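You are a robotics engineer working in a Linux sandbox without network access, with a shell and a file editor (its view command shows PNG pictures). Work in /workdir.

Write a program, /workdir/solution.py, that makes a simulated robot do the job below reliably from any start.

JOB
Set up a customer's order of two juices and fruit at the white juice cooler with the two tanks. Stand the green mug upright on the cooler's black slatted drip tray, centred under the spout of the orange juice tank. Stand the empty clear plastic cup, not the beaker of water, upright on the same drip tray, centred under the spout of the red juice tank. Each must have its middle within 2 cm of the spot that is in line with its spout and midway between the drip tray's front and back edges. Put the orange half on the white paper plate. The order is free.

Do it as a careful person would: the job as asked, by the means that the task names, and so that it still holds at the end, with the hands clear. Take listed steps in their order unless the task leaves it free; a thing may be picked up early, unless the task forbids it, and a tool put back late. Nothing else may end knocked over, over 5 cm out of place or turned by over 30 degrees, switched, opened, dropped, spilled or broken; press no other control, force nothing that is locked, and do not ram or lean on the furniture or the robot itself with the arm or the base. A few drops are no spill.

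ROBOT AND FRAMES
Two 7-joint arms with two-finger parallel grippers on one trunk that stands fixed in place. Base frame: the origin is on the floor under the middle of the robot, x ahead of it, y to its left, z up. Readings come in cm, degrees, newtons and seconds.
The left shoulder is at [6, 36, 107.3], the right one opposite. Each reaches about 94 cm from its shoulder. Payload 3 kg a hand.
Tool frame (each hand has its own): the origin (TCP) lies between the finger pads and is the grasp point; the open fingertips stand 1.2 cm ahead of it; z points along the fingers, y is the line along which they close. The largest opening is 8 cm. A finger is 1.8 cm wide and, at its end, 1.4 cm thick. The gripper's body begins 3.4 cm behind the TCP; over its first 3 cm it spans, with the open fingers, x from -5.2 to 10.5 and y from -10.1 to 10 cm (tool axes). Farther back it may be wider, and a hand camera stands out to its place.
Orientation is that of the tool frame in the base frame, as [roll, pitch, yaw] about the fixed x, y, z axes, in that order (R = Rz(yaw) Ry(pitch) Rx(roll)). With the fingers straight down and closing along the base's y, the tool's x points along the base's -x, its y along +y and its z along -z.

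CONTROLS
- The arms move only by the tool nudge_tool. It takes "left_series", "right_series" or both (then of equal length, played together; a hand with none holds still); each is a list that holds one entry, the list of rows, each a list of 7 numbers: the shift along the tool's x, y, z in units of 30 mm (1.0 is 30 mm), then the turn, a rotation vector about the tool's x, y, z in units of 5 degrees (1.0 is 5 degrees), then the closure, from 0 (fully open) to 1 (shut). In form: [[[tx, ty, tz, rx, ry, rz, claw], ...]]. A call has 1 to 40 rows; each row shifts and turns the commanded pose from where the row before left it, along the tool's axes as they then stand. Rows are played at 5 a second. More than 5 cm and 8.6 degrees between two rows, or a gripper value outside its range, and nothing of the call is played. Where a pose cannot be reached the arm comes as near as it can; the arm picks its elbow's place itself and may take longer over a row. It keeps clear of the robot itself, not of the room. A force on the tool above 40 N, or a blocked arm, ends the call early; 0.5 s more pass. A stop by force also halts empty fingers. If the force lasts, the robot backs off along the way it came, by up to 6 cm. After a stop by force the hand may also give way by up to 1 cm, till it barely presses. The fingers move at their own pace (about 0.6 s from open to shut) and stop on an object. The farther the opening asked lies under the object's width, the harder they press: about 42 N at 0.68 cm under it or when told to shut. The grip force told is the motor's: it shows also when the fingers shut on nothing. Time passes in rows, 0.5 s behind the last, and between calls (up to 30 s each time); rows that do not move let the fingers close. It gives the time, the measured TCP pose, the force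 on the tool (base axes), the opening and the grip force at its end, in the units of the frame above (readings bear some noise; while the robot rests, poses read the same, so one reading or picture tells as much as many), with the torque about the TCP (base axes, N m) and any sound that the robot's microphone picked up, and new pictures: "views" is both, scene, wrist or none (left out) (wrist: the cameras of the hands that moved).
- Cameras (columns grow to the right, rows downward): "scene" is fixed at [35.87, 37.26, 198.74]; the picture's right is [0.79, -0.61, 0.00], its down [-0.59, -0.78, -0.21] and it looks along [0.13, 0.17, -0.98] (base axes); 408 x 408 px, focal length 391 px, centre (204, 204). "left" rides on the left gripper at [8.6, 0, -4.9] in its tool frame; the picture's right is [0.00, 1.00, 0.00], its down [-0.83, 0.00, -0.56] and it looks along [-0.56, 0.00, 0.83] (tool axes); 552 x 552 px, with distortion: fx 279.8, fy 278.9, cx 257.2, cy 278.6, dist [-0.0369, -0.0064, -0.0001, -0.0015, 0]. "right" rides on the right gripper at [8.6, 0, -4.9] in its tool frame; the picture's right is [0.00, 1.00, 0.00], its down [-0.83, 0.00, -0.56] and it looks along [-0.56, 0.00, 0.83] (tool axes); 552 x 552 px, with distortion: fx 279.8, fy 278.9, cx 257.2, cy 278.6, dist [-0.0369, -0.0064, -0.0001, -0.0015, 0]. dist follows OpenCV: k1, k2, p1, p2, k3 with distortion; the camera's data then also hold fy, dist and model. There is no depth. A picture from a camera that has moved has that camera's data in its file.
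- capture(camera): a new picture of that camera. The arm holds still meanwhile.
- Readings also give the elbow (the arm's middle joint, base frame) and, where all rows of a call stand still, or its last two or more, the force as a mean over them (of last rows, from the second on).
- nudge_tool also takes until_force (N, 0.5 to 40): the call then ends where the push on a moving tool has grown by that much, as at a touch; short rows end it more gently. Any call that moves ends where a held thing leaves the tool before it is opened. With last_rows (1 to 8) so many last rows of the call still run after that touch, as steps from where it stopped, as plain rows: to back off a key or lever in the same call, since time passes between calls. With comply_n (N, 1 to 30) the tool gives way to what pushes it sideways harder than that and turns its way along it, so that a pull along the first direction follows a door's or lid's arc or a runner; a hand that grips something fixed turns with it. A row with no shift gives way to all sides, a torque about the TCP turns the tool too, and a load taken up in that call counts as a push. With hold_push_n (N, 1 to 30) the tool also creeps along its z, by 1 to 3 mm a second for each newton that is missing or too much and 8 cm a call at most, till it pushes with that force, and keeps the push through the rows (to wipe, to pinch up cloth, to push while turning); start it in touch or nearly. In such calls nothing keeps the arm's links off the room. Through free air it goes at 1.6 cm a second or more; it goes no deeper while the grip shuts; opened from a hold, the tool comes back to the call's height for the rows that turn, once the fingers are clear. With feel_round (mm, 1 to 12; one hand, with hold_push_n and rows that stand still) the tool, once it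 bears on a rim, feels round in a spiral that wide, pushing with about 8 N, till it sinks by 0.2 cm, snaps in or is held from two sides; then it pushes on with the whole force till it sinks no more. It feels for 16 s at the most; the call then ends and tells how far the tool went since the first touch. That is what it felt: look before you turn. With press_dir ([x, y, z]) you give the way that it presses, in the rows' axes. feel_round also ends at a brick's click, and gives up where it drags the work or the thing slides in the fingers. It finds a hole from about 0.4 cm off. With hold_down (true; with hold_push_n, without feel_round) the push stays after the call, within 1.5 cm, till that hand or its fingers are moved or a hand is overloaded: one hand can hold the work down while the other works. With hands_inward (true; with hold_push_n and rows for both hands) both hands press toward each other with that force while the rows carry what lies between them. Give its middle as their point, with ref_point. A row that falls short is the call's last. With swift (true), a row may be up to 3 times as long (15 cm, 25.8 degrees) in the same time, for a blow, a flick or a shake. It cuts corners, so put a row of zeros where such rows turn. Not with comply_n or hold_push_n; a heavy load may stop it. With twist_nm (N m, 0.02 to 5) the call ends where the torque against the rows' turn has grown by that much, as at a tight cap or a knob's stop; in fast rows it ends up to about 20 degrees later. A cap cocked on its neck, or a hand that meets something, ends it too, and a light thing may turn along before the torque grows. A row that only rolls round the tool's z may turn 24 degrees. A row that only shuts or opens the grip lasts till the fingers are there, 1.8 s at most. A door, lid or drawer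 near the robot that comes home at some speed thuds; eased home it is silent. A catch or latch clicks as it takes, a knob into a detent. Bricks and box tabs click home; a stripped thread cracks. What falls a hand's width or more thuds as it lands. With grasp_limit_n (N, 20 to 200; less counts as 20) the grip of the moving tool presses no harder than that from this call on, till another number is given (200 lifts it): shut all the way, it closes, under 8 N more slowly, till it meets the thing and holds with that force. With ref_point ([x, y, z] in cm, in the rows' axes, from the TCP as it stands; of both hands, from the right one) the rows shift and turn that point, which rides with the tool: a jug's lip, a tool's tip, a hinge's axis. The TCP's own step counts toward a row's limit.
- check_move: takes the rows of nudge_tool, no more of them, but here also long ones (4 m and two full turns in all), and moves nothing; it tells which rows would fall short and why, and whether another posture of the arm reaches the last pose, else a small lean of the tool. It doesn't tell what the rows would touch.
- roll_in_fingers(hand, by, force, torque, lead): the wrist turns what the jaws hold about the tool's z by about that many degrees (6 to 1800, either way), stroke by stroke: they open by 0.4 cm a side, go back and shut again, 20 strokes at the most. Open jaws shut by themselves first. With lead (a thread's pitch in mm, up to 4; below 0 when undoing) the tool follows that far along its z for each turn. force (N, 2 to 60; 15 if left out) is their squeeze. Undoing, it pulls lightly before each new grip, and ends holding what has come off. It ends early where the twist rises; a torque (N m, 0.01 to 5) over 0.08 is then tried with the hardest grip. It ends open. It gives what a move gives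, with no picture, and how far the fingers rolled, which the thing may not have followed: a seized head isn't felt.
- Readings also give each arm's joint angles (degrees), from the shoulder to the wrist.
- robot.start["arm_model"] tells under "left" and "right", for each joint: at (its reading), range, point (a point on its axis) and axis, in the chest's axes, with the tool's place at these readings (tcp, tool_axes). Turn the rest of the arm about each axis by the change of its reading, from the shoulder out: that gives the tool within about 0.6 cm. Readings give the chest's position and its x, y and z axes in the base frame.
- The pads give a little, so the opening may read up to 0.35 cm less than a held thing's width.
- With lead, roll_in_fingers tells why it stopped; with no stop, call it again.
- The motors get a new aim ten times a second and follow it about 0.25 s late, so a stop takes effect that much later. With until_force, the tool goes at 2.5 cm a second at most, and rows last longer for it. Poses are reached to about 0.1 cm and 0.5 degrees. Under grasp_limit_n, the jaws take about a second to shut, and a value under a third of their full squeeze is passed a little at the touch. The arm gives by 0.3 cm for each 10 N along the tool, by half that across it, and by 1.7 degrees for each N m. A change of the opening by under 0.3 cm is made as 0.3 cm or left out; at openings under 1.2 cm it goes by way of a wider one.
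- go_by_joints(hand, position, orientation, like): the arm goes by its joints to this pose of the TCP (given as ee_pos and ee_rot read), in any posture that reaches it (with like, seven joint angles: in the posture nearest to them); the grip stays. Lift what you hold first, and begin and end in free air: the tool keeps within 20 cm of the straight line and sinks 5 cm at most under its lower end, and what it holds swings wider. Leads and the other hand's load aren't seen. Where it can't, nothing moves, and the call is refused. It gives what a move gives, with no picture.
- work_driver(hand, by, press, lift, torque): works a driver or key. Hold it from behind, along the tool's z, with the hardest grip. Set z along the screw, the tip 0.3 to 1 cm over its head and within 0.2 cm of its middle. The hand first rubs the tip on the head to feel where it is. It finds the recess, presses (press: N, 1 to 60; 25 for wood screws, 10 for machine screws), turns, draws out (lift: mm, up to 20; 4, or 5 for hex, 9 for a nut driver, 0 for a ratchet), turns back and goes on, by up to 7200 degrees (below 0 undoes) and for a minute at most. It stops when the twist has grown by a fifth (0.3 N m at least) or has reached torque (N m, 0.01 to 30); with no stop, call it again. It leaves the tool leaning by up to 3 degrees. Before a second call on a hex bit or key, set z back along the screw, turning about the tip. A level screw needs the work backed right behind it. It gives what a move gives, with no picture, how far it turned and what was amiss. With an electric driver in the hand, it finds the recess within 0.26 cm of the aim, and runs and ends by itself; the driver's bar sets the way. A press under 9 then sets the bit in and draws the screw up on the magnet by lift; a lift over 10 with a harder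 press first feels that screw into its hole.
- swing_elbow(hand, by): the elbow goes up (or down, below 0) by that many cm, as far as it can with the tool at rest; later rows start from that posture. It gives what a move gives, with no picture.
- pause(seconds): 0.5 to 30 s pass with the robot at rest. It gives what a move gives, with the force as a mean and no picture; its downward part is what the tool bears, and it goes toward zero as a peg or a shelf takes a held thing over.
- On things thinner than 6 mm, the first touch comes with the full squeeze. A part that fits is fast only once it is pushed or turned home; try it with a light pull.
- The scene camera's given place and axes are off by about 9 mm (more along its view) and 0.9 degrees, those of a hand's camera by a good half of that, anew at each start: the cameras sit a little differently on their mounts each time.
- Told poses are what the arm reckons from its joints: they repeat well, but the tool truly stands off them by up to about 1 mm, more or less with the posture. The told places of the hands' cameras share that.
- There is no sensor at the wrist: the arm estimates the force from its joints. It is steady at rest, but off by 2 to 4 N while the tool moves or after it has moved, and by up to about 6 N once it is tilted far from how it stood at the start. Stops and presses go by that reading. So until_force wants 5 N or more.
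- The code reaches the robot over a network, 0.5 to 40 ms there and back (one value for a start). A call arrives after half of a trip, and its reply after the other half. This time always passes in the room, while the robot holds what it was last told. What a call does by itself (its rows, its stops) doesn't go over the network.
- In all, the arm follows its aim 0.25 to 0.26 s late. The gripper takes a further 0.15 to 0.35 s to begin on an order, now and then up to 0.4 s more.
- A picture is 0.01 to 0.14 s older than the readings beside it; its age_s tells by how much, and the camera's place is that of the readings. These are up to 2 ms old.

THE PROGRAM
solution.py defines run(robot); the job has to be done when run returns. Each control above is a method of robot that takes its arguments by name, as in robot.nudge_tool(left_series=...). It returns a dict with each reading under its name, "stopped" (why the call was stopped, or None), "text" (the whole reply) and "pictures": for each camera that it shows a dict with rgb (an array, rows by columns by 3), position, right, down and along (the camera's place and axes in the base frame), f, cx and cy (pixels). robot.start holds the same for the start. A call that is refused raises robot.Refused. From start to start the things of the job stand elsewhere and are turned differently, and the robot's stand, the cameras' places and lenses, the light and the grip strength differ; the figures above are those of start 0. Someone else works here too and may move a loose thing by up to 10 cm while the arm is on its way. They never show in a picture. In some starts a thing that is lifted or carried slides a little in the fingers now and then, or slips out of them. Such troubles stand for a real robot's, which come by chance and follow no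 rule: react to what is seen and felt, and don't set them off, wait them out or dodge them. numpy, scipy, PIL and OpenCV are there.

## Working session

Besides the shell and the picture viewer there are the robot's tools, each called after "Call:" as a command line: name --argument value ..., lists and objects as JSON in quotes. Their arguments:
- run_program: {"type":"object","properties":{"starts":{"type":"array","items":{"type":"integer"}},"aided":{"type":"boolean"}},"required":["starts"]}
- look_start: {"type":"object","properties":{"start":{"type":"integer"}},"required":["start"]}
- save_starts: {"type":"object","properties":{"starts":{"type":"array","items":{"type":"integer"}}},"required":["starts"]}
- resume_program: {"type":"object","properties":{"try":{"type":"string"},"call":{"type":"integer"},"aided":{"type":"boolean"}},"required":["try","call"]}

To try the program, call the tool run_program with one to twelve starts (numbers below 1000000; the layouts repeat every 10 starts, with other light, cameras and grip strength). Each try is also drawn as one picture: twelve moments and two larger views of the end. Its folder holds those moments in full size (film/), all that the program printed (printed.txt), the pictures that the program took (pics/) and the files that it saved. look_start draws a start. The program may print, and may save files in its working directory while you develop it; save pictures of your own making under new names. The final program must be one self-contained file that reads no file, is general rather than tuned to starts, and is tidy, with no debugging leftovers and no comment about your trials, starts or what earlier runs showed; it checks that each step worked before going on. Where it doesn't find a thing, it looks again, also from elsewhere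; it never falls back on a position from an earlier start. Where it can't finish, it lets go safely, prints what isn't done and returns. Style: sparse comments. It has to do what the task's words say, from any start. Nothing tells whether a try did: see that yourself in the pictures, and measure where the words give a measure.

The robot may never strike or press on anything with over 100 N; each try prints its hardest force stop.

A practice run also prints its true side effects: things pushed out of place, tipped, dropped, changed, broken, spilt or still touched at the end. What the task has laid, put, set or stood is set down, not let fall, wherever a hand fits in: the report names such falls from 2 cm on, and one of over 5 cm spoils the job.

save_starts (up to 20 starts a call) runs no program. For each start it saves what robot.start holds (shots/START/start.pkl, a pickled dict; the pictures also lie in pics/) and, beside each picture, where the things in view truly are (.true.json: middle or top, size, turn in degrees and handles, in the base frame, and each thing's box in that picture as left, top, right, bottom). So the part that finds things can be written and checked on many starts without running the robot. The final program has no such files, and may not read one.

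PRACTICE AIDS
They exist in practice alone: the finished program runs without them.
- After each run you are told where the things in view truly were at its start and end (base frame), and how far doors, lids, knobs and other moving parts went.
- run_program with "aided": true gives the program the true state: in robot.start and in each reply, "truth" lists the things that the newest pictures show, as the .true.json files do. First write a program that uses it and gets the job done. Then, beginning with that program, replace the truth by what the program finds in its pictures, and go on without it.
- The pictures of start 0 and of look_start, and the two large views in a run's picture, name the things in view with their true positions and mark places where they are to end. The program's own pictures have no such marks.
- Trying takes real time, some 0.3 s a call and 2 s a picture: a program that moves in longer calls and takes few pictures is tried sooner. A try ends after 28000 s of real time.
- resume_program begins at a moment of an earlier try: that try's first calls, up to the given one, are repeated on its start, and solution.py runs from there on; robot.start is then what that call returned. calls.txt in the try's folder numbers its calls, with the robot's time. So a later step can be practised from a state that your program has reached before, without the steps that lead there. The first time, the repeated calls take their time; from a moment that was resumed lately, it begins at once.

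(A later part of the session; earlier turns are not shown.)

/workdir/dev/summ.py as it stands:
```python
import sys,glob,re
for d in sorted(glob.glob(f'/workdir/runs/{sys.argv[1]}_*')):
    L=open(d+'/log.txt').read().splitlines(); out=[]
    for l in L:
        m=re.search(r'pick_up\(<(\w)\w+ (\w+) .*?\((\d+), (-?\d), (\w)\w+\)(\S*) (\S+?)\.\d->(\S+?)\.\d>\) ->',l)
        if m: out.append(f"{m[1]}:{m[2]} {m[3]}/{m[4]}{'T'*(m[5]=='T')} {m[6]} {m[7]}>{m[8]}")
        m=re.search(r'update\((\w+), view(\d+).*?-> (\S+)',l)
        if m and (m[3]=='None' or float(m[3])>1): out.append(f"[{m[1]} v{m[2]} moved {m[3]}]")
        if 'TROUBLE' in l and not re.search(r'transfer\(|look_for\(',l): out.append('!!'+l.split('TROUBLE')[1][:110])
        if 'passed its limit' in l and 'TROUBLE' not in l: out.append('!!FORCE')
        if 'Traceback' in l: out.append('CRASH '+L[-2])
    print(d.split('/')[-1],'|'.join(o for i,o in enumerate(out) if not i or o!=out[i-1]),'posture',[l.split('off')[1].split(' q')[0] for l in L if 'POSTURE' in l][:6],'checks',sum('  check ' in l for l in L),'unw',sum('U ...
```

Call:
run_program --starts '[150,151,152,153,174,155,156,197,158,159,184,207]'

```text
start 150: the program ran to its end; ended at 186 s after 99 calls; force stops 0; side effects: none; picture: runs/021_start150/film.png
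truly, at the start (base frame, cm): mug middle [53.8, 70.5, 84.7], turned -45.0 degrees; left juice cooler drip tray top [62.6, 45.6, 84.2], turned -45.0 degrees; clear drink cup middle [52.2, 55.2, 84.8], turned 37.0 degrees; right juice cooler drip tray top [76.7, 31.5, 84.2], turned -45.0 degrees; orange half middle [40.9, 103.0, 81.7], turned -91.0 degrees; paper plate middle [25.7, 87.3, 80.9], turned -85.0 degrees; right juice cooler paddle middle [79.6, 34.3, 103.6], turned to -0.0 degrees (shut 0.0, open 22.0)
truly, at the end (base frame, cm): mug middle [63.2, 45.5, 88.9], turned -25.0 degrees; left juice cooler drip tray top [62.6, 45.6, 84.2], turned -45.0 degrees; clear drink cup middle [76.5, 31.3, 89.0], turned 49.0 degrees; right juice cooler drip tray top [76.7, 31.5, 84.2], turned -45.0 degrees; left juice cooler paddle middle [65.4, 48.5, 103.6], turned to -0.0 degrees (shut 0.0, open 22.0)
truly, parts that move: right juice cooler paddle turns from 0 (shut) to 22 (open) degrees: -0 at the start, -0 to -0 on the way, -0 at the end; left juice cooler paddle turns from 0 (shut) to 22 (open) degrees: -0 at the start, -0 to -0 on the way, -0 at the end; kettle lid turns from 0 (shut) to 82 (open) degrees: -0 at the start, -0 to -0 on the way, -0 at the end; kettle switch turns from 0 (shut) to 14 (open) degrees: 0 at the start, 0 to 0 on the way, 0 at the end; bun steamer power switch turns from -24 (shut) to 24 (open) degrees: -24 at the start, -24 to -24 on the way, -24 at the end; bun steamer door turns from 0 (shut) to 110 (open) degrees: 0 at the start, 0 to 0 on the way, 0 at the end
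Done: the cup is under the red juice's spout.
Done: the mug is under the orange juice's spout.
Done: the orange is on the plate.

start 151: the program ran to its end; ended at 262 s after 130 calls; force stops 0; side effects: none; picture: runs/021_start151/film.png
truly, at the start (base frame, cm): mug middle [57.0, 23.4, 84.7], turned -90.0 degrees; left juice cooler drip tray top [61.5, -22.0, 84.2], turned -90.0 degrees; clear drink cup middle [59.1, -0.7, 84.8], turned -81.0 degrees; right juice cooler drip tray top [61.5, -42.0, 84.2], turned -90.0 degrees; orange half middle [91.9, 34.5, 81.7], turned -134.0 degrees; paper plate middle [79.9, 15.7, 80.9], turned -12.0 degrees; left juice cooler paddle middle [65.5, -22.0, 103.6], turned to -0.0 degrees (shut 0.0, open 22.0); right juice cooler paddle middle [65.5, -42.0, 103.6], turned to -0.0 degrees (shut 0.0, open 22.0); kettle lid middle [102.1, 8.5, 101.5], turned to -0.0 degrees (shut 0.0, open 82.0); teaspoon middle [86.0, -2.0, 80.7], turned -180.0 degrees; kettle switch middle [92.3, 3.3, 83.8], turned to 0.0 degrees (shut 0.0, open 14.0)
truly, at the end (base frame, cm): mug middle [61.6, -22.8, 88.9], turned -82.0 degrees; left juice cooler drip tray top [61.5, -22.0, 84.2], turned -90.0 degrees; clear drink cup middle [61.6, -42.1, 89.0], turned -108.0 degrees; right juice cooler drip tray top [61.5, -42.0, 84.2], turned -90.0 degrees; orange half middle [79.5, 15.6, 82.1], turned -149.0 degrees; paper plate middle [79.9, 15.7, 80.9], turned -12.0 degrees; right juice cooler paddle middle [65.5, -42.0, 103.6], turned to -0.0 degrees (shut 0.0, open 22.0)
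truly, parts that move: left juice cooler paddle turns from 0 (shut) to 22 (open) degrees: -0 at the start, -0 to -0 on the way, -0 at the end; right juice cooler paddle turns from 0 (shut) to 22 (open) degrees: -0 at the start, -0 to -0 on the way, -0 at the end; kettle lid turns from 0 (shut) to 82 (open) degrees: -0 at the start, -0 to -0 on the way, -0 at the end; kettle switch turns from 0 (shut) to 14 (open) degrees: 0 at the start, 0 to 0 on the way, 0 at the end; bun steamer power switch turns from -24 (shut) to 24 (open) degrees: -24 at the start, -24 to -24 on the way, -24 at the end; bun steamer door turns from 0 (shut) to 110 (open) degrees: 0 at the start, 0 to 0 on the way, 0 at the end
Looking again: the mug's handle does not show.
Done: the cup is under the red juice's spout.
Done: the mug is under the orange juice's spout.
Done: the orange is on the plate.

start 152: the program ran to its end; ended at 187 s after 99 calls; force stops 0; side effects: none; picture: runs/021_start152/film.png
truly, at the start (base frame, cm): mug middle [49.1, 71.9, 84.7], turned -45.0 degrees; left juice cooler drip tray top [62.6, 45.6, 84.2], turned -45.0 degrees; clear drink cup middle [49.5, 52.2, 84.8], turned 43.0 degrees; right juice cooler drip tray top [76.7, 31.5, 84.2], turned -45.0 degrees; orange half middle [42.3, 103.5, 81.7], turned 167.0 degrees; paper plate middle [18.5, 94.9, 80.9], turned 88.0 degrees; left juice cooler paddle middle [65.4, 48.5, 103.6], turned to -0.0 degrees (shut 0.0, open 22.0); right juice cooler paddle middle [79.6, 34.3, 103.6], turned to -0.0 degrees (shut 0.0, open 22.0)
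truly, at the end (base frame, cm): mug middle [63.2, 45.3, 88.9], turned -29.0 degrees; left juice cooler drip tray top [62.6, 45.6, 84.2], turned -45.0 degrees; clear drink cup middle [76.8, 31.4, 89.0], turned 55.0 degrees; right juice cooler drip tray top [76.7, 31.5, 84.2], turned -45.0 degrees; paper plate middle [18.5, 94.9, 80.9], turned 88.0 degrees; left juice cooler paddle middle [65.4, 48.5, 103.6], turned to -0.0 degrees (shut 0.0, open 22.0)
truly, parts that move: left juice cooler paddle turns from 0 (shut) to 22 (open) degrees: -0 at the start, -0 to -0 on the way, -0 at the end; right juice cooler paddle turns from 0 (shut) to 22 (open) degrees: -0 at the start, -0 to -0 on the way, -0 at the end; kettle lid turns from 0 (shut) to 82 (open) degrees: -0 at the start, -0 to -0 on the way, -0 at the end; kettle switch turns from 0 (shut) to 14 (open) degrees: 0 at the start, 0 to 0 on the way, 0 at the end; bun steamer power switch turns from -24 (shut) to 24 (open) degrees: -24 at the start, -24 to -24 on the way, -24 at the end; bun steamer door turns from 0 (shut) to 110 (open) degrees: 0 at the start, 0 to 0 on the way, 0 at the end
Looking again: the orange slipped out of the fingers.
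Done: the cup is under the red juice's spout.
Done: the mug is under the orange juice's spout.
Done: the orange is on the plate.

start 153: the program ran to its end; ended at 221 s after 110 calls; force stops 0; side effects: none; picture: runs/021_start153/film.png
truly, at the start (base frame, cm): mug middle [83.6, 3.3, 84.7], turned -90.0 degrees; left juice cooler drip tray top [71.5, -17.0, 84.2], turned -90.0 degrees; clear drink cup middle [68.0, 12.1, 84.8], turned 11.0 degrees; right juice cooler drip tray top [71.5, -37.0, 84.2], turned -90.0 degrees; orange half middle [90.2, 16.2, 81.7], turned -12.0 degrees; paper plate middle [75.4, 43.8, 80.9], turned 73.0 degrees; left juice cooler paddle middle [75.5, -17.0, 103.6], turned to -0.0 degrees (shut 0.0, open 22.0)
truly, at the end (base frame, cm): mug middle [71.4, -17.8, 88.9], turned -92.0 degrees; left juice cooler drip tray top [71.5, -17.0, 84.2], turned -90.0 degrees; clear drink cup middle [71.7, -37.2, 89.0], turned 8.0 degrees; right juice cooler drip tray top [71.5, -37.0, 84.2], turned -90.0 degrees; orange half middle [75.2, 43.9, 82.1], turned -13.0 degrees; paper plate middle [75.4, 43.8, 80.9], turned 73.0 degrees
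truly, parts that move: left juice cooler paddle turns from 0 (shut) to 22 (open) degrees: -0 at the start, -0 to -0 on the way, -0 at the end; right juice cooler paddle turns from 0 (shut) to 22 (open) degrees: -0 at the start, -0 to -0 on the way, -0 at the end; kettle switch turns from 0 (shut) to 14 (open) degrees: 0 at the start, 0 to 0 on the way, 0 at the end; kettle lid turns from 0 (shut) to 82 (open) degrees: -0 at the start, -0 to -0 on the way, -0 at the end; bun steamer power switch turns from -24 (shut) to 24 (open) degrees: -24 at the start, -24 to -24 on the way, -24 at the end; bun steamer door turns from 0 (shut) to 110 (open) degrees: 0 at the start, 0 to 0 on the way, 0 at the end
Done: the cup is under the red juice's spout.
Done: the mug is under the orange juice's spout.
Done: the orange is on the plate.

start 174: the program ran to its end; ended at 200 s after 105 calls; force stops 0; side effects: none; picture: runs/021_start174/film.png
truly, at the start (base frame, cm): mug middle [67.5, -11.2, 84.7], turned -90.0 degrees; left juice cooler drip tray top [56.5, -27.0, 84.2], turned -90.0 degrees; clear drink cup middle [55.7, -10.6, 84.8], turned 88.0 degrees; right juice cooler drip tray top [56.5, -47.0, 84.2], turned -90.0 degrees; orange half middle [89.1, 18.7, 81.7], turned -17.0 degrees; paper plate middle [60.5, 14.3, 80.9], turned 173.0 degrees; left juice cooler paddle middle [60.6, -27.0, 103.6], turned to -0.0 degrees (shut 0.0, open 22.0); right juice cooler paddle middle [60.6, -47.0, 103.6], turned to -0.0 degrees (shut 0.0, open 22.0); kettle lid middle [97.1, 3.5, 101.5], turned to -0.0 degrees (shut 0.0, open 82.0)
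truly, at the end (base frame, cm): mug middle [56.8, -27.9, 88.9], turned -63.0 degrees; left juice cooler drip tray top [56.5, -27.0, 84.2], turned -90.0 degrees; clear drink cup middle [56.6, -46.9, 89.0], turned 117.0 degrees; right juice cooler drip tray top [56.5, -47.0, 84.2], turned -90.0 degrees; orange half middle [60.5, 13.8, 82.1], turned -13.0 degrees; paper plate middle [60.5, 14.3, 80.9], turned 173.0 degrees; right juice cooler paddle middle [60.6, -47.0, 103.6], turned to -0.0 degrees (shut 0.0, open 22.0)
truly, parts that move: left juice cooler paddle turns from 0 (shut) to 22 (open) degrees: -0 at the start, -0 to -0 on the way, -0 at the end; right juice cooler paddle turns from 0 (shut) to 22 (open) degrees: -0 at the start, -0 to -0 on the way, -0 at the end; kettle lid turns from 0 (shut) to 82 (open) degrees: -0 at the start, -0 to -0 on the way, -0 at the end; kettle switch turns from 0 (shut) to 14 (open) degrees: 0 at the start, 0 to 0 on the way, 0 at the end; bun steamer door turns from 0 (shut) to 110 (open) degrees: 0 at the start, 0 to 0 on the way, 0 at the end; bun steamer power switch turns from -24 (shut) to 24 (open) degrees: -24 at the start, -24 to -24 on the way, -24 at the end
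Done: the cup is under the red juice's spout.
Done: the mug is under the orange juice's spout.
Done: the orange is on the plate.

start 155: the program ran to its end; ended at 271 s after 143 calls; force stops 0; side effects: none; picture: runs/021_start155/film.png
truly, at the start (base frame, cm): mug middle [59.8, 13.0, 84.7], turned -90.0 degrees; left juice cooler drip tray top [56.5, -17.0, 84.2], turned -90.0 degrees; clear drink cup middle [55.4, -2.0, 84.8], turned -103.0 degrees; right juice cooler drip tray top [56.5, -37.0, 84.2], turned -90.0 degrees; orange half middle [94.7, 28.6, 81.7], turned 113.0 degrees; paper plate middle [64.3, 47.7, 80.9], turned 129.0 degrees; left juice cooler paddle middle [60.5, -17.0, 103.6], turned to -0.0 degrees (shut 0.0, open 22.0); right juice cooler paddle middle [60.5, -37.0, 103.6], turned to -0.0 degrees (shut 0.0, open 22.0)
truly, at the end (base frame, cm): mug middle [57.3, -17.5, 88.9], turned -62.0 degrees; left juice cooler drip tray top [56.5, -17.0, 84.2], turned -90.0 degrees; clear drink cup middle [56.5, -37.2, 89.0], turned -102.0 degrees; right juice cooler drip tray top [56.5, -37.0, 84.2], turned -90.0 degrees; orange half middle [64.6, 47.8, 82.1], turned 121.0 degrees; paper plate middle [64.3, 47.7, 80.9], turned 129.0 degrees; right juice cooler paddle middle [60.5, -37.0, 103.6], turned to -0.0 degrees (shut 0.0, open 22.0)
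truly, parts that move: left juice cooler paddle turns from 0 (shut) to 22 (open) degrees: -0 at the start, -0 to -0 on the way, -0 at the end; right juice cooler paddle turns from 0 (shut) to 22 (open) degrees: -0 at the start, -0 to -0 on the way, -0 at the end; kettle switch turns from 0 (shut) to 14 (open) degrees: 0 at the start, 0 to 0 on the way, 0 at the end; kettle lid turns from 0 (shut) to 82 (open) degrees: -0 at the start, -0 to -0 on the way, -0 at the end; bun steamer power switch turns from -24 (shut) to 24 (open) degrees: -24 at the start, -24 to -24 on the way, -24 at the end; bun steamer door turns from 0 (shut) to 110 (open) degrees: 0 at the start, 0 to 0 on the way, 0 at the end
Looking again: the orange slipped out of the fingers.
Done: the cup is under the red juice's spout.
Done: the mug is under the orange juice's spout.
Done: the orange is on the plate.

start 156: the program ran to its end; ended at 212 s after 100 calls; force stops 0; side effects: none; picture: runs/021_start156/film.png
truly, at the start (base frame, cm): mug middle [67.9, 17.1, 84.7], turned -90.0 degrees; left juice cooler drip tray top [56.5, -17.0, 84.2], turned -90.0 degrees; clear drink cup middle [64.8, 1.2, 84.8], turned -176.0 degrees; right juice cooler drip tray top [56.5, -37.0, 84.2], turned -90.0 degrees; orange half middle [83.4, 29.0, 81.7], turned -15.0 degrees; paper plate middle [60.9, 39.5, 80.9], turned 104.0 degrees; left juice cooler paddle middle [60.5, -17.0, 103.6], turned to -0.0 degrees (shut 0.0, open 22.0); right juice cooler paddle middle [60.5, -37.0, 103.6], turned to -0.0 degrees (shut 0.0, open 22.0); teaspoon middle [81.0, 3.0, 80.7], turned -180.0 degrees; kettle switch middle [87.3, 8.3, 83.8], turned to 0.0 degrees (shut 0.0, open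 14.0)
truly, at the end (base frame, cm): mug middle [56.6, -17.7, 88.9], turned -73.0 degrees; left juice cooler drip tray top [56.5, -17.0, 84.2], turned -90.0 degrees; clear drink cup middle [56.6, -37.1, 89.0], turned -146.0 degrees; right juice cooler drip tray top [56.5, -37.0, 84.2], turned -90.0 degrees; orange half middle [60.9, 39.5, 82.1], turned -15.0 degrees; paper plate middle [60.9, 39.5, 80.9], turned 104.0 degrees; right juice cooler paddle middle [60.5, -37.0, 103.6], turned to -0.0 degrees (shut 0.0, open 22.0)
truly, parts that move: left juice cooler paddle turns from 0 (shut) to 22 (open) degrees: -0 at the start, -0 to -0 on the way, -0 at the end; right juice cooler paddle turns from 0 (shut) to 22 (open) degrees: -0 at the start, -0 to -0 on the way, -0 at the end; kettle switch turns from 0 (shut) to 14 (open) degrees: 0 at the start, 0 to 0 on the way, 0 at the end; kettle lid turns from 0 (shut) to 82 (open) degrees: -0 at the start, -0 to -0 on the way, -0 at the end; bun steamer power switch turns from -24 (shut) to 24 (open) degrees: -24 at the start, -24 to -24 on the way, -24 at the end; bun steamer door turns from 0 (shut) to 110 (open) degrees: 0 at the start, 0 to 0 on the way, 0 at the end
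Done: the cup is under the red juice's spout.
Done: the mug is under the orange juice's spout.
Done: the orange is on the plate.

start 197: the program ran to its end; ended at 262 s after 177 calls; force stops 0; side effects: none; picture: runs/021_start197/film.png
truly, at the start (base frame, cm): mug middle [42.1, 6.4, 84.7], turned -90.0 degrees; left juice cooler drip tray top [46.5, -27.0, 84.2], turned -90.0 degrees; clear drink cup middle [45.8, -11.7, 84.8], turned 173.0 degrees; right juice cooler drip tray top [46.5, -47.0, 84.2], turned -90.0 degrees; orange half middle [73.3, 24.0, 81.7], turned 27.0 degrees; paper plate middle [57.7, 41.7, 80.9], turned 98.0 degrees; left juice cooler paddle middle [50.5, -27.0, 103.6], turned to -0.0 degrees (shut 0.0, open 22.0); kettle lid middle [87.1, 3.5, 101.5], turned to -0.0 degrees (shut 0.0, open 82.0); right juice cooler paddle middle [50.5, -47.0, 103.6], turned to -0.0 degrees (shut 0.0, open 22.0); kettle switch middle [77.3, -1.7, 83.8], turned to 0.0 degrees (shut 0.0, open 14.0); teaspoon middle [71.0, -7.0, 80.7], turned -180.0 degrees; kettle middle [87.0, 0.7, 91.4], turned -90.0 degrees; kettle base middle [87.0, 3.8, 81.1], turned -90.0 degrees
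truly, at the end (base frame, cm): mug middle [46.8, -27.4, 88.9], turned -77.0 degrees; left juice cooler drip tray top [46.5, -27.0, 84.2], turned -90.0 degrees; clear drink cup middle [47.1, -46.9, 89.0], turned -171.0 degrees; right juice cooler drip tray top [46.5, -47.0, 84.2], turned -90.0 degrees; orange half middle [58.0, 41.6, 82.1], turned 26.0 degrees; paper plate middle [57.7, 41.7, 80.9], turned 98.0 degrees; right juice cooler paddle middle [50.5, -47.0, 103.6], turned to -0.0 degrees (shut 0.0, open 22.0); sponge middle [48.0, 65.0, 81.6]; bun steamer door middle [69.9, 69.2, 94.9], turned to 0.0 degrees (shut 0.0, open 110.0)
truly, parts that move: left juice cooler paddle turns from 0 (shut) to 22 (open) degrees: -0 at the start, -0 to -0 on the way, -0 at the end; kettle lid turns from 0 (shut) to 82 (open) degrees: -0 at the start, -0 to -0 on the way, -0 at the end; right juice cooler paddle turns from 0 (shut) to 22 (open) degrees: -0 at the start, -0 to -0 on the way, -0 at the end; kettle switch turns from 0 (shut) to 14 (open) degrees: 0 at the start, 0 to 0 on the way, 0 at the end; bun steamer door turns from 0 (shut) to 110 (open) degrees: 0 at the start, 0 to 0 on the way, 0 at the end; bun steamer power switch turns from -24 (shut) to 24 (open) degrees: -24 at the start, -24 to -24 on the way, -24 at the end
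Done: the cup is under the red juice's spout.
Done: the mug is under the orange juice's spout.
Done: the orange is on the plate.

start 158: the program ran to its end; ended at 198 s after 97 calls; force stops 0; side effects: none; picture: runs/021_start158/film.png
truly, at the start (base frame, cm): mug middle [83.7, 14.3, 84.7], turned -90.0 degrees; left juice cooler drip tray top [71.5, -12.0, 84.2], turned -90.0 degrees; clear drink cup middle [73.4, 14.9, 84.8], turned -84.0 degrees; right juice cooler drip tray top [71.5, -32.0, 84.2], turned -90.0 degrees; orange half middle [70.1, 31.4, 81.7], turned 32.0 degrees; paper plate middle [76.1, 51.9, 80.9], turned -48.0 degrees; left juice cooler paddle middle [75.5, -12.0, 103.6], turned to -0.0 degrees (shut 0.0, open 22.0)
truly, at the end (base frame, cm): mug middle [72.0, -12.8, 88.9], turned -75.0 degrees; left juice cooler drip tray top [71.5, -12.0, 84.2], turned -90.0 degrees; clear drink cup middle [71.8, -32.1, 89.0], turned -94.0 degrees; right juice cooler drip tray top [71.5, -32.0, 84.2], turned -90.0 degrees; orange half middle [75.9, 51.8, 82.1], turned 32.0 degrees; paper plate middle [76.1, 51.9, 80.9], turned -48.0 degrees
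truly, parts that move: left juice cooler paddle turns from 0 (shut) to 22 (open) degrees: -0 at the start, -0 to -0 on the way, -0 at the end; right juice cooler paddle turns from 0 (shut) to 22 (open) degrees: -0 at the start, -0 to -0 on the way, -0 at the end; kettle switch turns from 0 (shut) to 14 (open) degrees: 0 at the start, 0 to 0 on the way, 0 at the end; kettle lid turns from 0 (shut) to 82 (open) degrees: -0 at the start, -0 to -0 on the way, -0 at the end; bun steamer power switch turns from -24 (shut) to 24 (open) degrees: -24 at the start, -24 to -24 on the way, -24 at the end; bun steamer door turns from 0 (shut) to 110 (open) degrees: 0 at the start, 0 to 0 on the way, 0 at the end
Done: the cup is under the red juice's spout.
Done: the mug is under the orange juice's spout.
Done: the orange is on the plate.

start 159: the program ran to its end; ended at 181 s after 91 calls; force stops 0; side effects: none; picture: runs/021_start159/film.png
truly, at the start (base frame, cm): mug middle [68.8, 29.1, 84.7], turned -90.0 degrees; left juice cooler drip tray top [66.5, -12.0, 84.2], turned -90.0 degrees; clear drink cup middle [68.7, 3.1, 84.8], turned 11.0 degrees; right juice cooler drip tray top [66.5, -32.0, 84.2], turned -90.0 degrees; orange half middle [90.5, 45.5, 81.7], turned -124.0 degrees; paper plate middle [75.1, 48.6, 80.9], turned -88.0 degrees; left juice cooler paddle middle [70.6, -12.0, 103.6], turned to -0.0 degrees (shut 0.0, open 22.0); right juice cooler paddle middle [70.6, -32.0, 103.6], turned to -0.0 degrees (shut 0.0, open 22.0)
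truly, at the end (base frame, cm): mug middle [66.8, -12.8, 88.9], turned -78.0 degrees; left juice cooler drip tray top [66.5, -12.0, 84.2], turned -90.0 degrees; clear drink cup middle [66.5, -32.1, 89.0], turned 40.0 degrees; right juice cooler drip tray top [66.5, -32.0, 84.2], turned -90.0 degrees; orange half middle [74.9, 48.9, 82.1], turned -154.0 degrees; paper plate middle [75.1, 48.6, 80.9], turned -88.0 degrees
truly, parts that move: left juice cooler paddle turns from 0 (shut) to 22 (open) degrees: -0 at the start, -0 to -0 on the way, -0 at the end; right juice cooler paddle turns from 0 (shut) to 22 (open) degrees: -0 at the start, -0 to -0 on the way, -0 at the end; kettle lid turns from 0 (shut) to 82 (open) degrees: -0 at the start, -0 to -0 on the way, -0 at the end; kettle switch turns from 0 (shut) to 14 (open) degrees: 0 at the start, 0 to 0 on the way, 0 at the end; bun steamer power switch turns from -24 (shut) to 24 (open) degrees: -24 at the start, -24 to -24 on the way, -24 at the end; bun steamer door turns from 0 (shut) to 110 (open) degrees: 0 at the start, 0 to 0 on the way, 0 at the end
Done: the cup is under the red juice's spout.
Done: the mug is under the orange juice's spout.
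Done: the orange is on the plate.

start 184: the program ran to its end; ended at 266 s after 143 calls; force stops 0; side effects: none; picture: runs/021_start184/film.png
truly, at the start (base frame, cm): mug middle [67.5, -11.2, 84.7], turned -90.0 degrees; left juice cooler drip tray top [56.5, -27.0, 84.2], turned -90.0 degrees; clear drink cup middle [55.7, -10.6, 84.8], turned 88.0 degrees; right juice cooler drip tray top [56.5, -47.0, 84.2], turned -90.0 degrees; orange half middle [89.1, 18.7, 81.7], turned -17.0 degrees; paper plate middle [60.5, 14.3, 80.9], turned 173.0 degrees; left juice cooler paddle middle [60.5, -27.0, 103.6], turned to -0.0 degrees (shut 0.0, open 22.0); right juice cooler paddle middle [60.5, -47.0, 103.6], turned to -0.0 degrees (shut 0.0, open 22.0)
truly, at the end (base frame, cm): mug middle [57.0, -28.2, 88.9], turned -65.0 degrees; left juice cooler drip tray top [56.5, -27.0, 84.2], turned -90.0 degrees; clear drink cup middle [56.7, -46.9, 89.0], turned 97.0 degrees; right juice cooler drip tray top [56.5, -47.0, 84.2], turned -90.0 degrees; orange half middle [60.0, 14.4, 82.1], turned -17.0 degrees; paper plate middle [60.5, 14.3, 80.9], turned 173.0 degrees; right juice cooler paddle middle [60.5, -47.0, 103.6], turned to -0.0 degrees (shut 0.0, open 22.0); sponge middle [58.0, 65.0, 81.6]
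truly, parts that move: left juice cooler paddle turns from 0 (shut) to 22 (open) degrees: -0 at the start, -0 to -0 on the way, -0 at the end; right juice cooler paddle turns from 0 (shut) to 22 (open) degrees: -0 at the start, -0 to -0 on the way, -0 at the end; kettle switch turns from 0 (shut) to 14 (open) degrees: 0 at the start, 0 to 0 on the way, 0 at the end; kettle lid turns from 0 (shut) to 82 (open) degrees: -0 at the start, -0 to -0 on the way, -0 at the end; bun steamer door turns from 0 (shut) to 110 (open) degrees: 0 at the start, 0 to 0 on the way, 0 at the end; bun steamer power switch turns from -24 (shut) to 24 (open) degrees: -24 at the start, -24 to -24 on the way, -24 at the end
Looking again: the mug could not be carried through (stopped in row 8 (right hand): the force on the tool changed by as much as was asked; the commanded pose now lies on the row's line, as far along as the tool got).
Done: the cup is under the red juice's spout.
Done: the mug is under the orange juice's spout.
Done: the orange is on the plate.

start 207: the program ran to its end; ended at 874 s after 846 calls; force stops 0; side effects: tea mug tipped; picture: runs/021_start207/film.png
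truly, at the start (base frame, cm): mug middle [42.1, 6.4, 84.7], turned -90.0 degrees; left juice cooler drip tray top [46.5, -27.0, 84.2], turned -90.0 degrees; clear drink cup middle [45.8, -11.7, 84.8], turned 173.0 degrees; right juice cooler drip tray top [46.5, -47.0, 84.2], turned -90.0 degrees; orange half middle [73.3, 24.0, 81.7], turned 27.0 degrees; paper plate middle [57.7, 41.7, 80.9], turned 98.0 degrees; kettle lid middle [87.1, 3.5, 101.5], turned to -0.0 degrees (shut 0.0, open 82.0); water beaker middle [90.0, 32.0, 86.0], turned -90.0 degrees; pau bun middle [59.4, 56.8, 81.9]; bun steamer power switch middle [69.9, 57.0, 83.1], turned to -24.0 degrees (shut -24.0, open 24.0); teaspoon middle [71.0, -7.0, 80.7], turned -180.0 degrees; kettle switch middle [77.3, -1.7, 83.8], turned to 0.0 degrees (shut 0.0, open 14.0); kettle middle [87.0, 0.7, 91.4], turned -90.0 degrees
truly, at the end (base frame, cm): mug middle [44.2, -11.5, 84.5], turned -90.0 degrees; left juice cooler drip tray top [46.5, -27.0, 84.2], turned -90.0 degrees; clear drink cup middle [46.8, -47.2, 89.0], turned 171.0 degrees; right juice cooler drip tray top [46.5, -47.0, 84.2], turned -90.0 degrees; orange half middle [58.0, 41.7, 82.1], turned 34.0 degrees; paper plate middle [57.7, 41.7, 80.9], turned 98.0 degrees; right juice cooler paddle middle [50.6, -47.0, 103.6], turned to -0.0 degrees (shut 0.0, open 22.0); sponge middle [48.0, 65.0, 81.6]; bun steamer door middle [69.9, 69.3, 94.9], turned to 0.0 degrees (shut 0.0, open 110.0)
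truly, parts that move: kettle lid turns from 0 (shut) to 82 (open) degrees: -0 at the start, -0 to -0 on the way, -0 at the end; bun steamer power switch turns from -24 (shut) to 24 (open) degrees: -24 at the start, -24 to -24 on the way, -24 at the end; kettle switch turns from 0 (shut) to 14 (open) degrees: 0 at the start, 0 to 0 on the way, 0 at the end; bun steamer door turns from 0 (shut) to 110 (open) degrees: 0 at the start, 0 to 0 on the way, 0 at the end; left juice cooler paddle turns from 0 (shut) to 22 (open) degrees: -0 at the start, -0 to -0 on the way, -0 at the end; right juice cooler paddle turns from 0 (shut) to 22 (open) degrees: -0 at the start, -0 to -0 on the way, -0 at the end
Looking again: the mug slipped out of the fingers.
Looking again: the mug is not where it was.
Looking again: the mug is not where it was.
Looking again: the mug is not where it was.
Looking again: the mug is not where it was.
Looking again: the mug is not where it was.
Looking again: the mug is not where it was.
Looking again: the mug is not where it was.
Looking again: the mug is not where it was.
Looking again: the mug is not where it was.
Looking again: the mug is not where it was.
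Looking again: the mug is not where it was.
Looking again: the mug is not where it was.
Looking again: the mug is not where it was.
Looking again: the mug is not where it was.
Looking again: the mug is not where it was.
Looking again: the mug is not where it was.
Looking again: the mug is not where it was.
Looking again: the mug is not where it was.
Looking again: the mug is not where it was.
Done: the cup is under the red juice's spout.
Not done: the mug is not under the orange juice's spout.
Done: the orange is on the plate.
```

```bash
cd /workdir; python3 dev/summ.py 021 | cut -c1-380; grep -c "blocked" runs/021_*/log.txt | grep -v ":0"; echo; grep -v "  check " runs/021_start207/log.txt | grep -B8 -A24 -m1 "left the tool" | cut -c1-200; echo;  grep -v "  check " runs/021_start184/log.txt | grep -B22 -A3 -m1 "TROUBLE" | cut -c1-200
```

```text
021_start150 l:cup 30/1  0>15|[mug v13 moved 5.91]|l:mug 30/1  15>30|l:orange 0/0  7>0 posture [] checks 0 unw 1 swing 0 noroom 0 [186/537] END cup 0.24 mug 1.10 orange 0.73
021_start151 r:cup 30/1  45>15|[mug v13 moved 6.69]|!! the mug's handle does not show|r:mug 30/1  15>30|l:orange 25/0T  15>0 posture [' 15 gap 31.3', ' 16 gap 31.1', ' 14 gap 31.2'] checks 0 unw 7 swing 0 noroom 0 [262/738] END cup 0.61 mug 1.07 orange 0.94
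021_start152 l:cup 30/1  15>15|l:mug 30/1  15>30|l:orange 0/0  0>0|!! the orange slipped out of the fingers|[orange v16 moved 1.74]|l:orange 0/0  -7>-7 posture [' 30 gap 29.1'] checks 0 unw 2 swing 0 noroom 0 [187/515] END cup 0.09 mug 1.33 orange 0.84
021_start153 r:cup 30/1  15>15|[mug v13 moved 5.78]|l:mug 30/1  15>15|l:orange 25/0T  -7>-7 posture [' 21 gap 9.4'] checks 0 unw 5 swing 0 noroom 0 [221/611] END cup 0.30 mug 0.97 orange 0.89
021_start155 r:cup 30/1  15>15|l:mug 30/1  15>30|[mug v13 moved 1.70]|r:mug 30/1  15>15|l:orange 46/0T  -30>-22|!! the orange slipped out of the fingers|l:orange 46/0T  -30>-22 posture [] checks 0 unw 4 swing 0 noroom 0 [271/722] END cup 0.17 mug 1.10 orange 0.50
021_start156 r:cup 38/-1  -45>-15|l:mug 30/1  15>30|l:orange 18/0  0>0 posture [] checks 0 unw 4 swing 0 noroom 0 [212/586] END cup 0.50 mug 1.24 orange 0.76
021_start158 r:cup 30/-1  0>-15|l:mug 30/1  15>30|l:orange 0/0  0>0 posture [] checks 0 unw 5 swing 0 noroom 0 [198/551] END cup 0.11 mug 1.19 orange 0.55
021_start159 r:cup 30/1  -15>15|l:mug 30/1  15>30|l:orange 25/0T  30>0 posture [] checks 0 unw 2 swing 0 noroom 0 [181/485] END cup 0.03 mug 1.10 orange 0.79
021_start174 r:cup 30/1  -15>15|r:mug 38/-1  -75>-45|l:orange 18/0  -37>-37 posture [' 22 gap 5.4', ' 3 gap 1.4', ' 0 gap 1.4'] checks 0 unw 4 swing 0 noroom 0 [200/549] END cup 0.10 mug 1.25 orange 1.17
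021_start184 [cup v10 moved 7.85]|r:cup 30/1  0>15|l:mug 38/-1  -75>-45|r:mug 38/-1  -30>0|!! the mug could not be carried through (stopped in row 8 (right hand): touch)|l:orange 25/0T  -30>-30 posture [' 42 gap 6.8', ' 2 gap 1.4', ' 0 gap 1.4'] checks 0 unw 5 swing 0 noroom 0 [266/737] END cup 0.21 mug 1.50 orange 0.46
021_start197 [cup v10 moved 6.10]|r:cup 38/-1  -45>-30|l:mug 30/1  15>30|l:orange 0/0  22>22 posture [' 67 gap 21.2', ' 21 gap 11.6', ' 101 gap 17.8'] checks 60 unw 9 swing 0 noroom 0 [262/766] END cup 0.25 mug 1.07 orange 0.90
021_start207 r:cup 38/1  30>30|[mug v13 moved 5.34]|l:mug 30/1  0>15|!! the mug slipped out of the fingers|[mug v16 moved None]|[mug v17 moved None]|[mug v18 moved None]|[mug v23 moved None]|!! the mug is not where it was|[mug v24 moved None]|[mug v25 moved None]|[mug v26 moved None]|[mug v31 moved None]|!! the mug is not where it was|[mug v32 moved None]|[mug v33 moved None]|[
runs/021_start151/log.txt:2

[120/334]     update(mug, view14) -> 0.21 now [-3.53 40.   80.  ] h -90.0 miss 30.49
[120/343]       left 7 rows -> [-3.5 43.6 92.5] w 3.56 F [0.3, -0.6, 1.7]  
[123/344]   approach(mug) -> <left mug [-3.5 40.  80. ] h -90.0 (30, 1, False) 0.0->15.0>
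[123/351]       left 10 rows -> [-3.5 43.5 87.9] w 3.56 F [1.2, -0.2, 2.3]  
[126/356]       left 3 rows -> [-3.6 43.5 88. ] w 0.65 F [1.0, -0.8, 3.7]  
[128/356]   pick_up(<left mug [-3.5 40.  80. ] h -90.0 (30, 1, False) 0.0->15.0>) -> None
[128/360]       left 3 rows -> [-3.6 43.5 90.3] w 0.65 F [1.5, 1.0, -2.7]  
[129/375]       left 7 rows -> [-2.6 33.3 90.3] w 0.65 F [2.8, 0.3, -1.1]  
[134/381]       left 11 rows -> [-2.2 27.3 94.6] w 0.0 F [2.1, 0.5, -0.6] stopped in row 7 (left hand): the held thing left the tool; the commanded pose is now the measured one 
[135/384]       left 2 rows -> [-2.2 27.3 96.5] w 0.0 F [4.6, 1.1, -0.6]  
[136/388]       left 3 rows -> [-2.2 27.3 96.5] w 3.6 F [4.4, 1.2, -0.5]  
[138/392]       left 5 rows -> [ -2.3  27.3 101.1] w 3.6 F [2.9, -0.7, 1.1]  
[139/392]     let_go(<left mug [-3.5 40.  80. ] h -90.0 (30, 1, False) 0.0->15.0>) -> None
[139/392]   carry(<left mug [-3.5 40.  80. ] h -90.0 (30, 1, False) 0.0->15.0>, [21]) TROUBLE the mug slipped out of the fingers
[139/392] transfer(mug) TROUBLE the mug slipped out of the fingers
[139/397]       left 4 rows -> [ -7.7  23.9 103.1] w 3.6 F [2.2, 0.9, 0.3]  
[141/399]   look([-1.8 23.8 83. ], 0, (10, 25, 0), 28) -> view16
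[141/399]   update(mug, view16) -> None now [-1.78 23.83 80.  ] h -90.0 miss 14.56
[141/405]       left 4 rows -> [-13.1  18.6 113.2] w 3.6 F [2.0, 2.0, -0.7]  
[142/406]   look([-1.8 23.8 83. ], 25, (10, 25, 0), 40) -> view17
[142/406]   update(mug, view17) -> None now [-1.78 23.83 80.  ] h -90.0 miss 14.56
[142/414]       left 8 rows -> [-13.1  29.  113.1] w 3.6 F [2.3, -0.7, 1.9]  
[145/415]   look([-1.8 23.8 83. ], -25, (10, 25, 0), 40) -> view18
[145/415]   update(mug, view18) -> None now [-1.78 23.83 80.  ] h -90.0 miss 14.56
[145/420]       left 4 rows -> [ -2.6  36.4 116.7] w 3.6 F [1.3, 0.1, 2.0]  
[147/421]     look((6, 34, 80.00), -15, (0, 15, 30), 45) -> view19
[147/429]       left 8 rows -> [ 19.5  46.9 116.5] w 3.6 F [2.6, -1.4, -0.9]  
[150/430]     look((28, 50, 80.00), 20, (0, 15, 30), 45) -> view20
[150/437]       left 8 rows -> [  5.   68.1 116.5] w 3.6 F [1.9, -1.2, 0.7]  
[152/438]     look((14, 68, 80.00), 0, (0, 15, 30), 45) -> view21
[152/443]       left 4 rows -> [ 20.3  66.4 116.6] w 3.6 F [1.2, -0.7, 0.0]  
[154/444]     look((28, 62, 80.00), -30, (0, 15, 30), 45) -> view22
[154/446]   survey() -> None plate [11.3 79.  80. ] None; orange [26.5 61.  80. ] None; cup [ -0.7 -10.   84.2] None; mug [-1.5 23.  80. ] 85.0 glasses [43. 69.] [31. 82.] [ 1. 97.] [37. 41.]

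[159/475]       left 8 rows -> [ -9.4  38.  103.1] w 3.62 F [0.2, -0.1, -0.8]  
[162/480]       left 9 rows -> [-16.5  71.7 110.9] w 3.62 F [0.3, -1.0, 0.3]  
[165/486]       left 9 rows -> [-23.9 105.1 118.1] w 3.62 F [0.5, 0.8, 1.1]  
[167/493]       UNWIND left [35.3, -66.1, -52.3, 124.9, -48.0, 103.3, 13.7] -> [-46.9, -26.8, -3.2, 129.6, -1.6, 77.3, -29.5] 
[170/493]     choose(mug) -> (<right mug [-0.  10.  84.2] h 35.0 (38, -1, False) -30.0->0.0>, (P[-15.8 -10.4 108.8], P[-6.9 10.  99.6]))
[170/495]       right 3 rows -> [-24.7 -30.8 118. ] w 3.59 F [-0.2, -0.9, 0.8]  
[171/503]       right 14 rows -> [-7.  10.  99.6] w 3.59 F [-0.2, -2.0, 1.4]  
[175/505]     update(mug, view17) -> 0.75 now [-0.5  10.59 84.2 ] h 35.0 miss 1.99
[175/512]       right 7 rows -> [-2.3  7.6 96.6] w 3.59 F [0.9, -2.1, 0.4]  
[178/513]   approach(mug) -> <right mug [-0.5 10.6 84.2] h 35.0 (38, -1, False) -30.0->0.0>
[178/518]       right 10 rows -> [-2.1  7.5 92.1] w 3.59 F [-0.6, -1.0, -0.5]  
[181/523]       right 3 rows -> [-2.1  7.5 92.2] w 0.65 F [0.0, -0.7, 1.4]  
[182/523]   pick_up(<right mug [-0.5 10.6 84.2] h 35.0 (38, -1, False) -30.0->0.0>) -> None
[182/527]       right 3 rows -> [-2.2  7.6 94.5] w 0.62 F [1.3, -0.3, -2.5]  
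[183/534]       right 8 rows -> [-1.   6.  94.4] w 0.62 F [-0.5, -1.1, -2.2] stopped in row 8 (right hand): touch 
[185/541]       right 8 rows -> [-2.2  7.7 94.5] w 0.62 F [1.0, -2.0, -2.6]  
[188/549]       right 13 rows -> [-2.2  7.6 92.3] w 0.62 F [0.0, -1.3, -1.6] stopped in row 11 (right hand): touch 
[190/549]   lower -> 0.17
[190/553]       right 3 rows -> [-2.2  7.6 92.3] w 3.62 F [0.4, -0.8, 0.3]  
[192/556]       right 5 rows -> [-2.2  7.7 96.8] w 3.62 F [-0.3, -1.9, 0.6]  
[193/556]       let_go(<right mug [-0.5 10.6 84.2] h 35.0 (38, -1, False) -30.0->0.0>) -> None
[193/556]     take_back(<right mug [-0.5 10.6 84.2] h 35.0 (38, -1, False) -30.0->0.0>, (P[-2.2  7.6 94.5], P[-0.4  5.6 94.5])) -> None
[193/556]   carry(<right mug [-0.5 10.6 84.2] h 35.0 (38, -1, False) -30.0->0.0>, (P[-2.2  7.6 94.5], P[-0.4  5.6 94.5])) TROUBLE the mug could not be carried through (stopped in row 8 (right hand): t
[193/556] transfer(mug) TROUBLE the mug could not be carried through (stopped in row 8 (right hand): touch)
[193/561]       right 6 rows -> [ -9.8  10.7 106. ] w 3.62 F [1.2, -1.2, 0.9]  
[195/563]   look([-0.5 10.7 87.2], 0, (30, 20, 40), 28) -> view19
```

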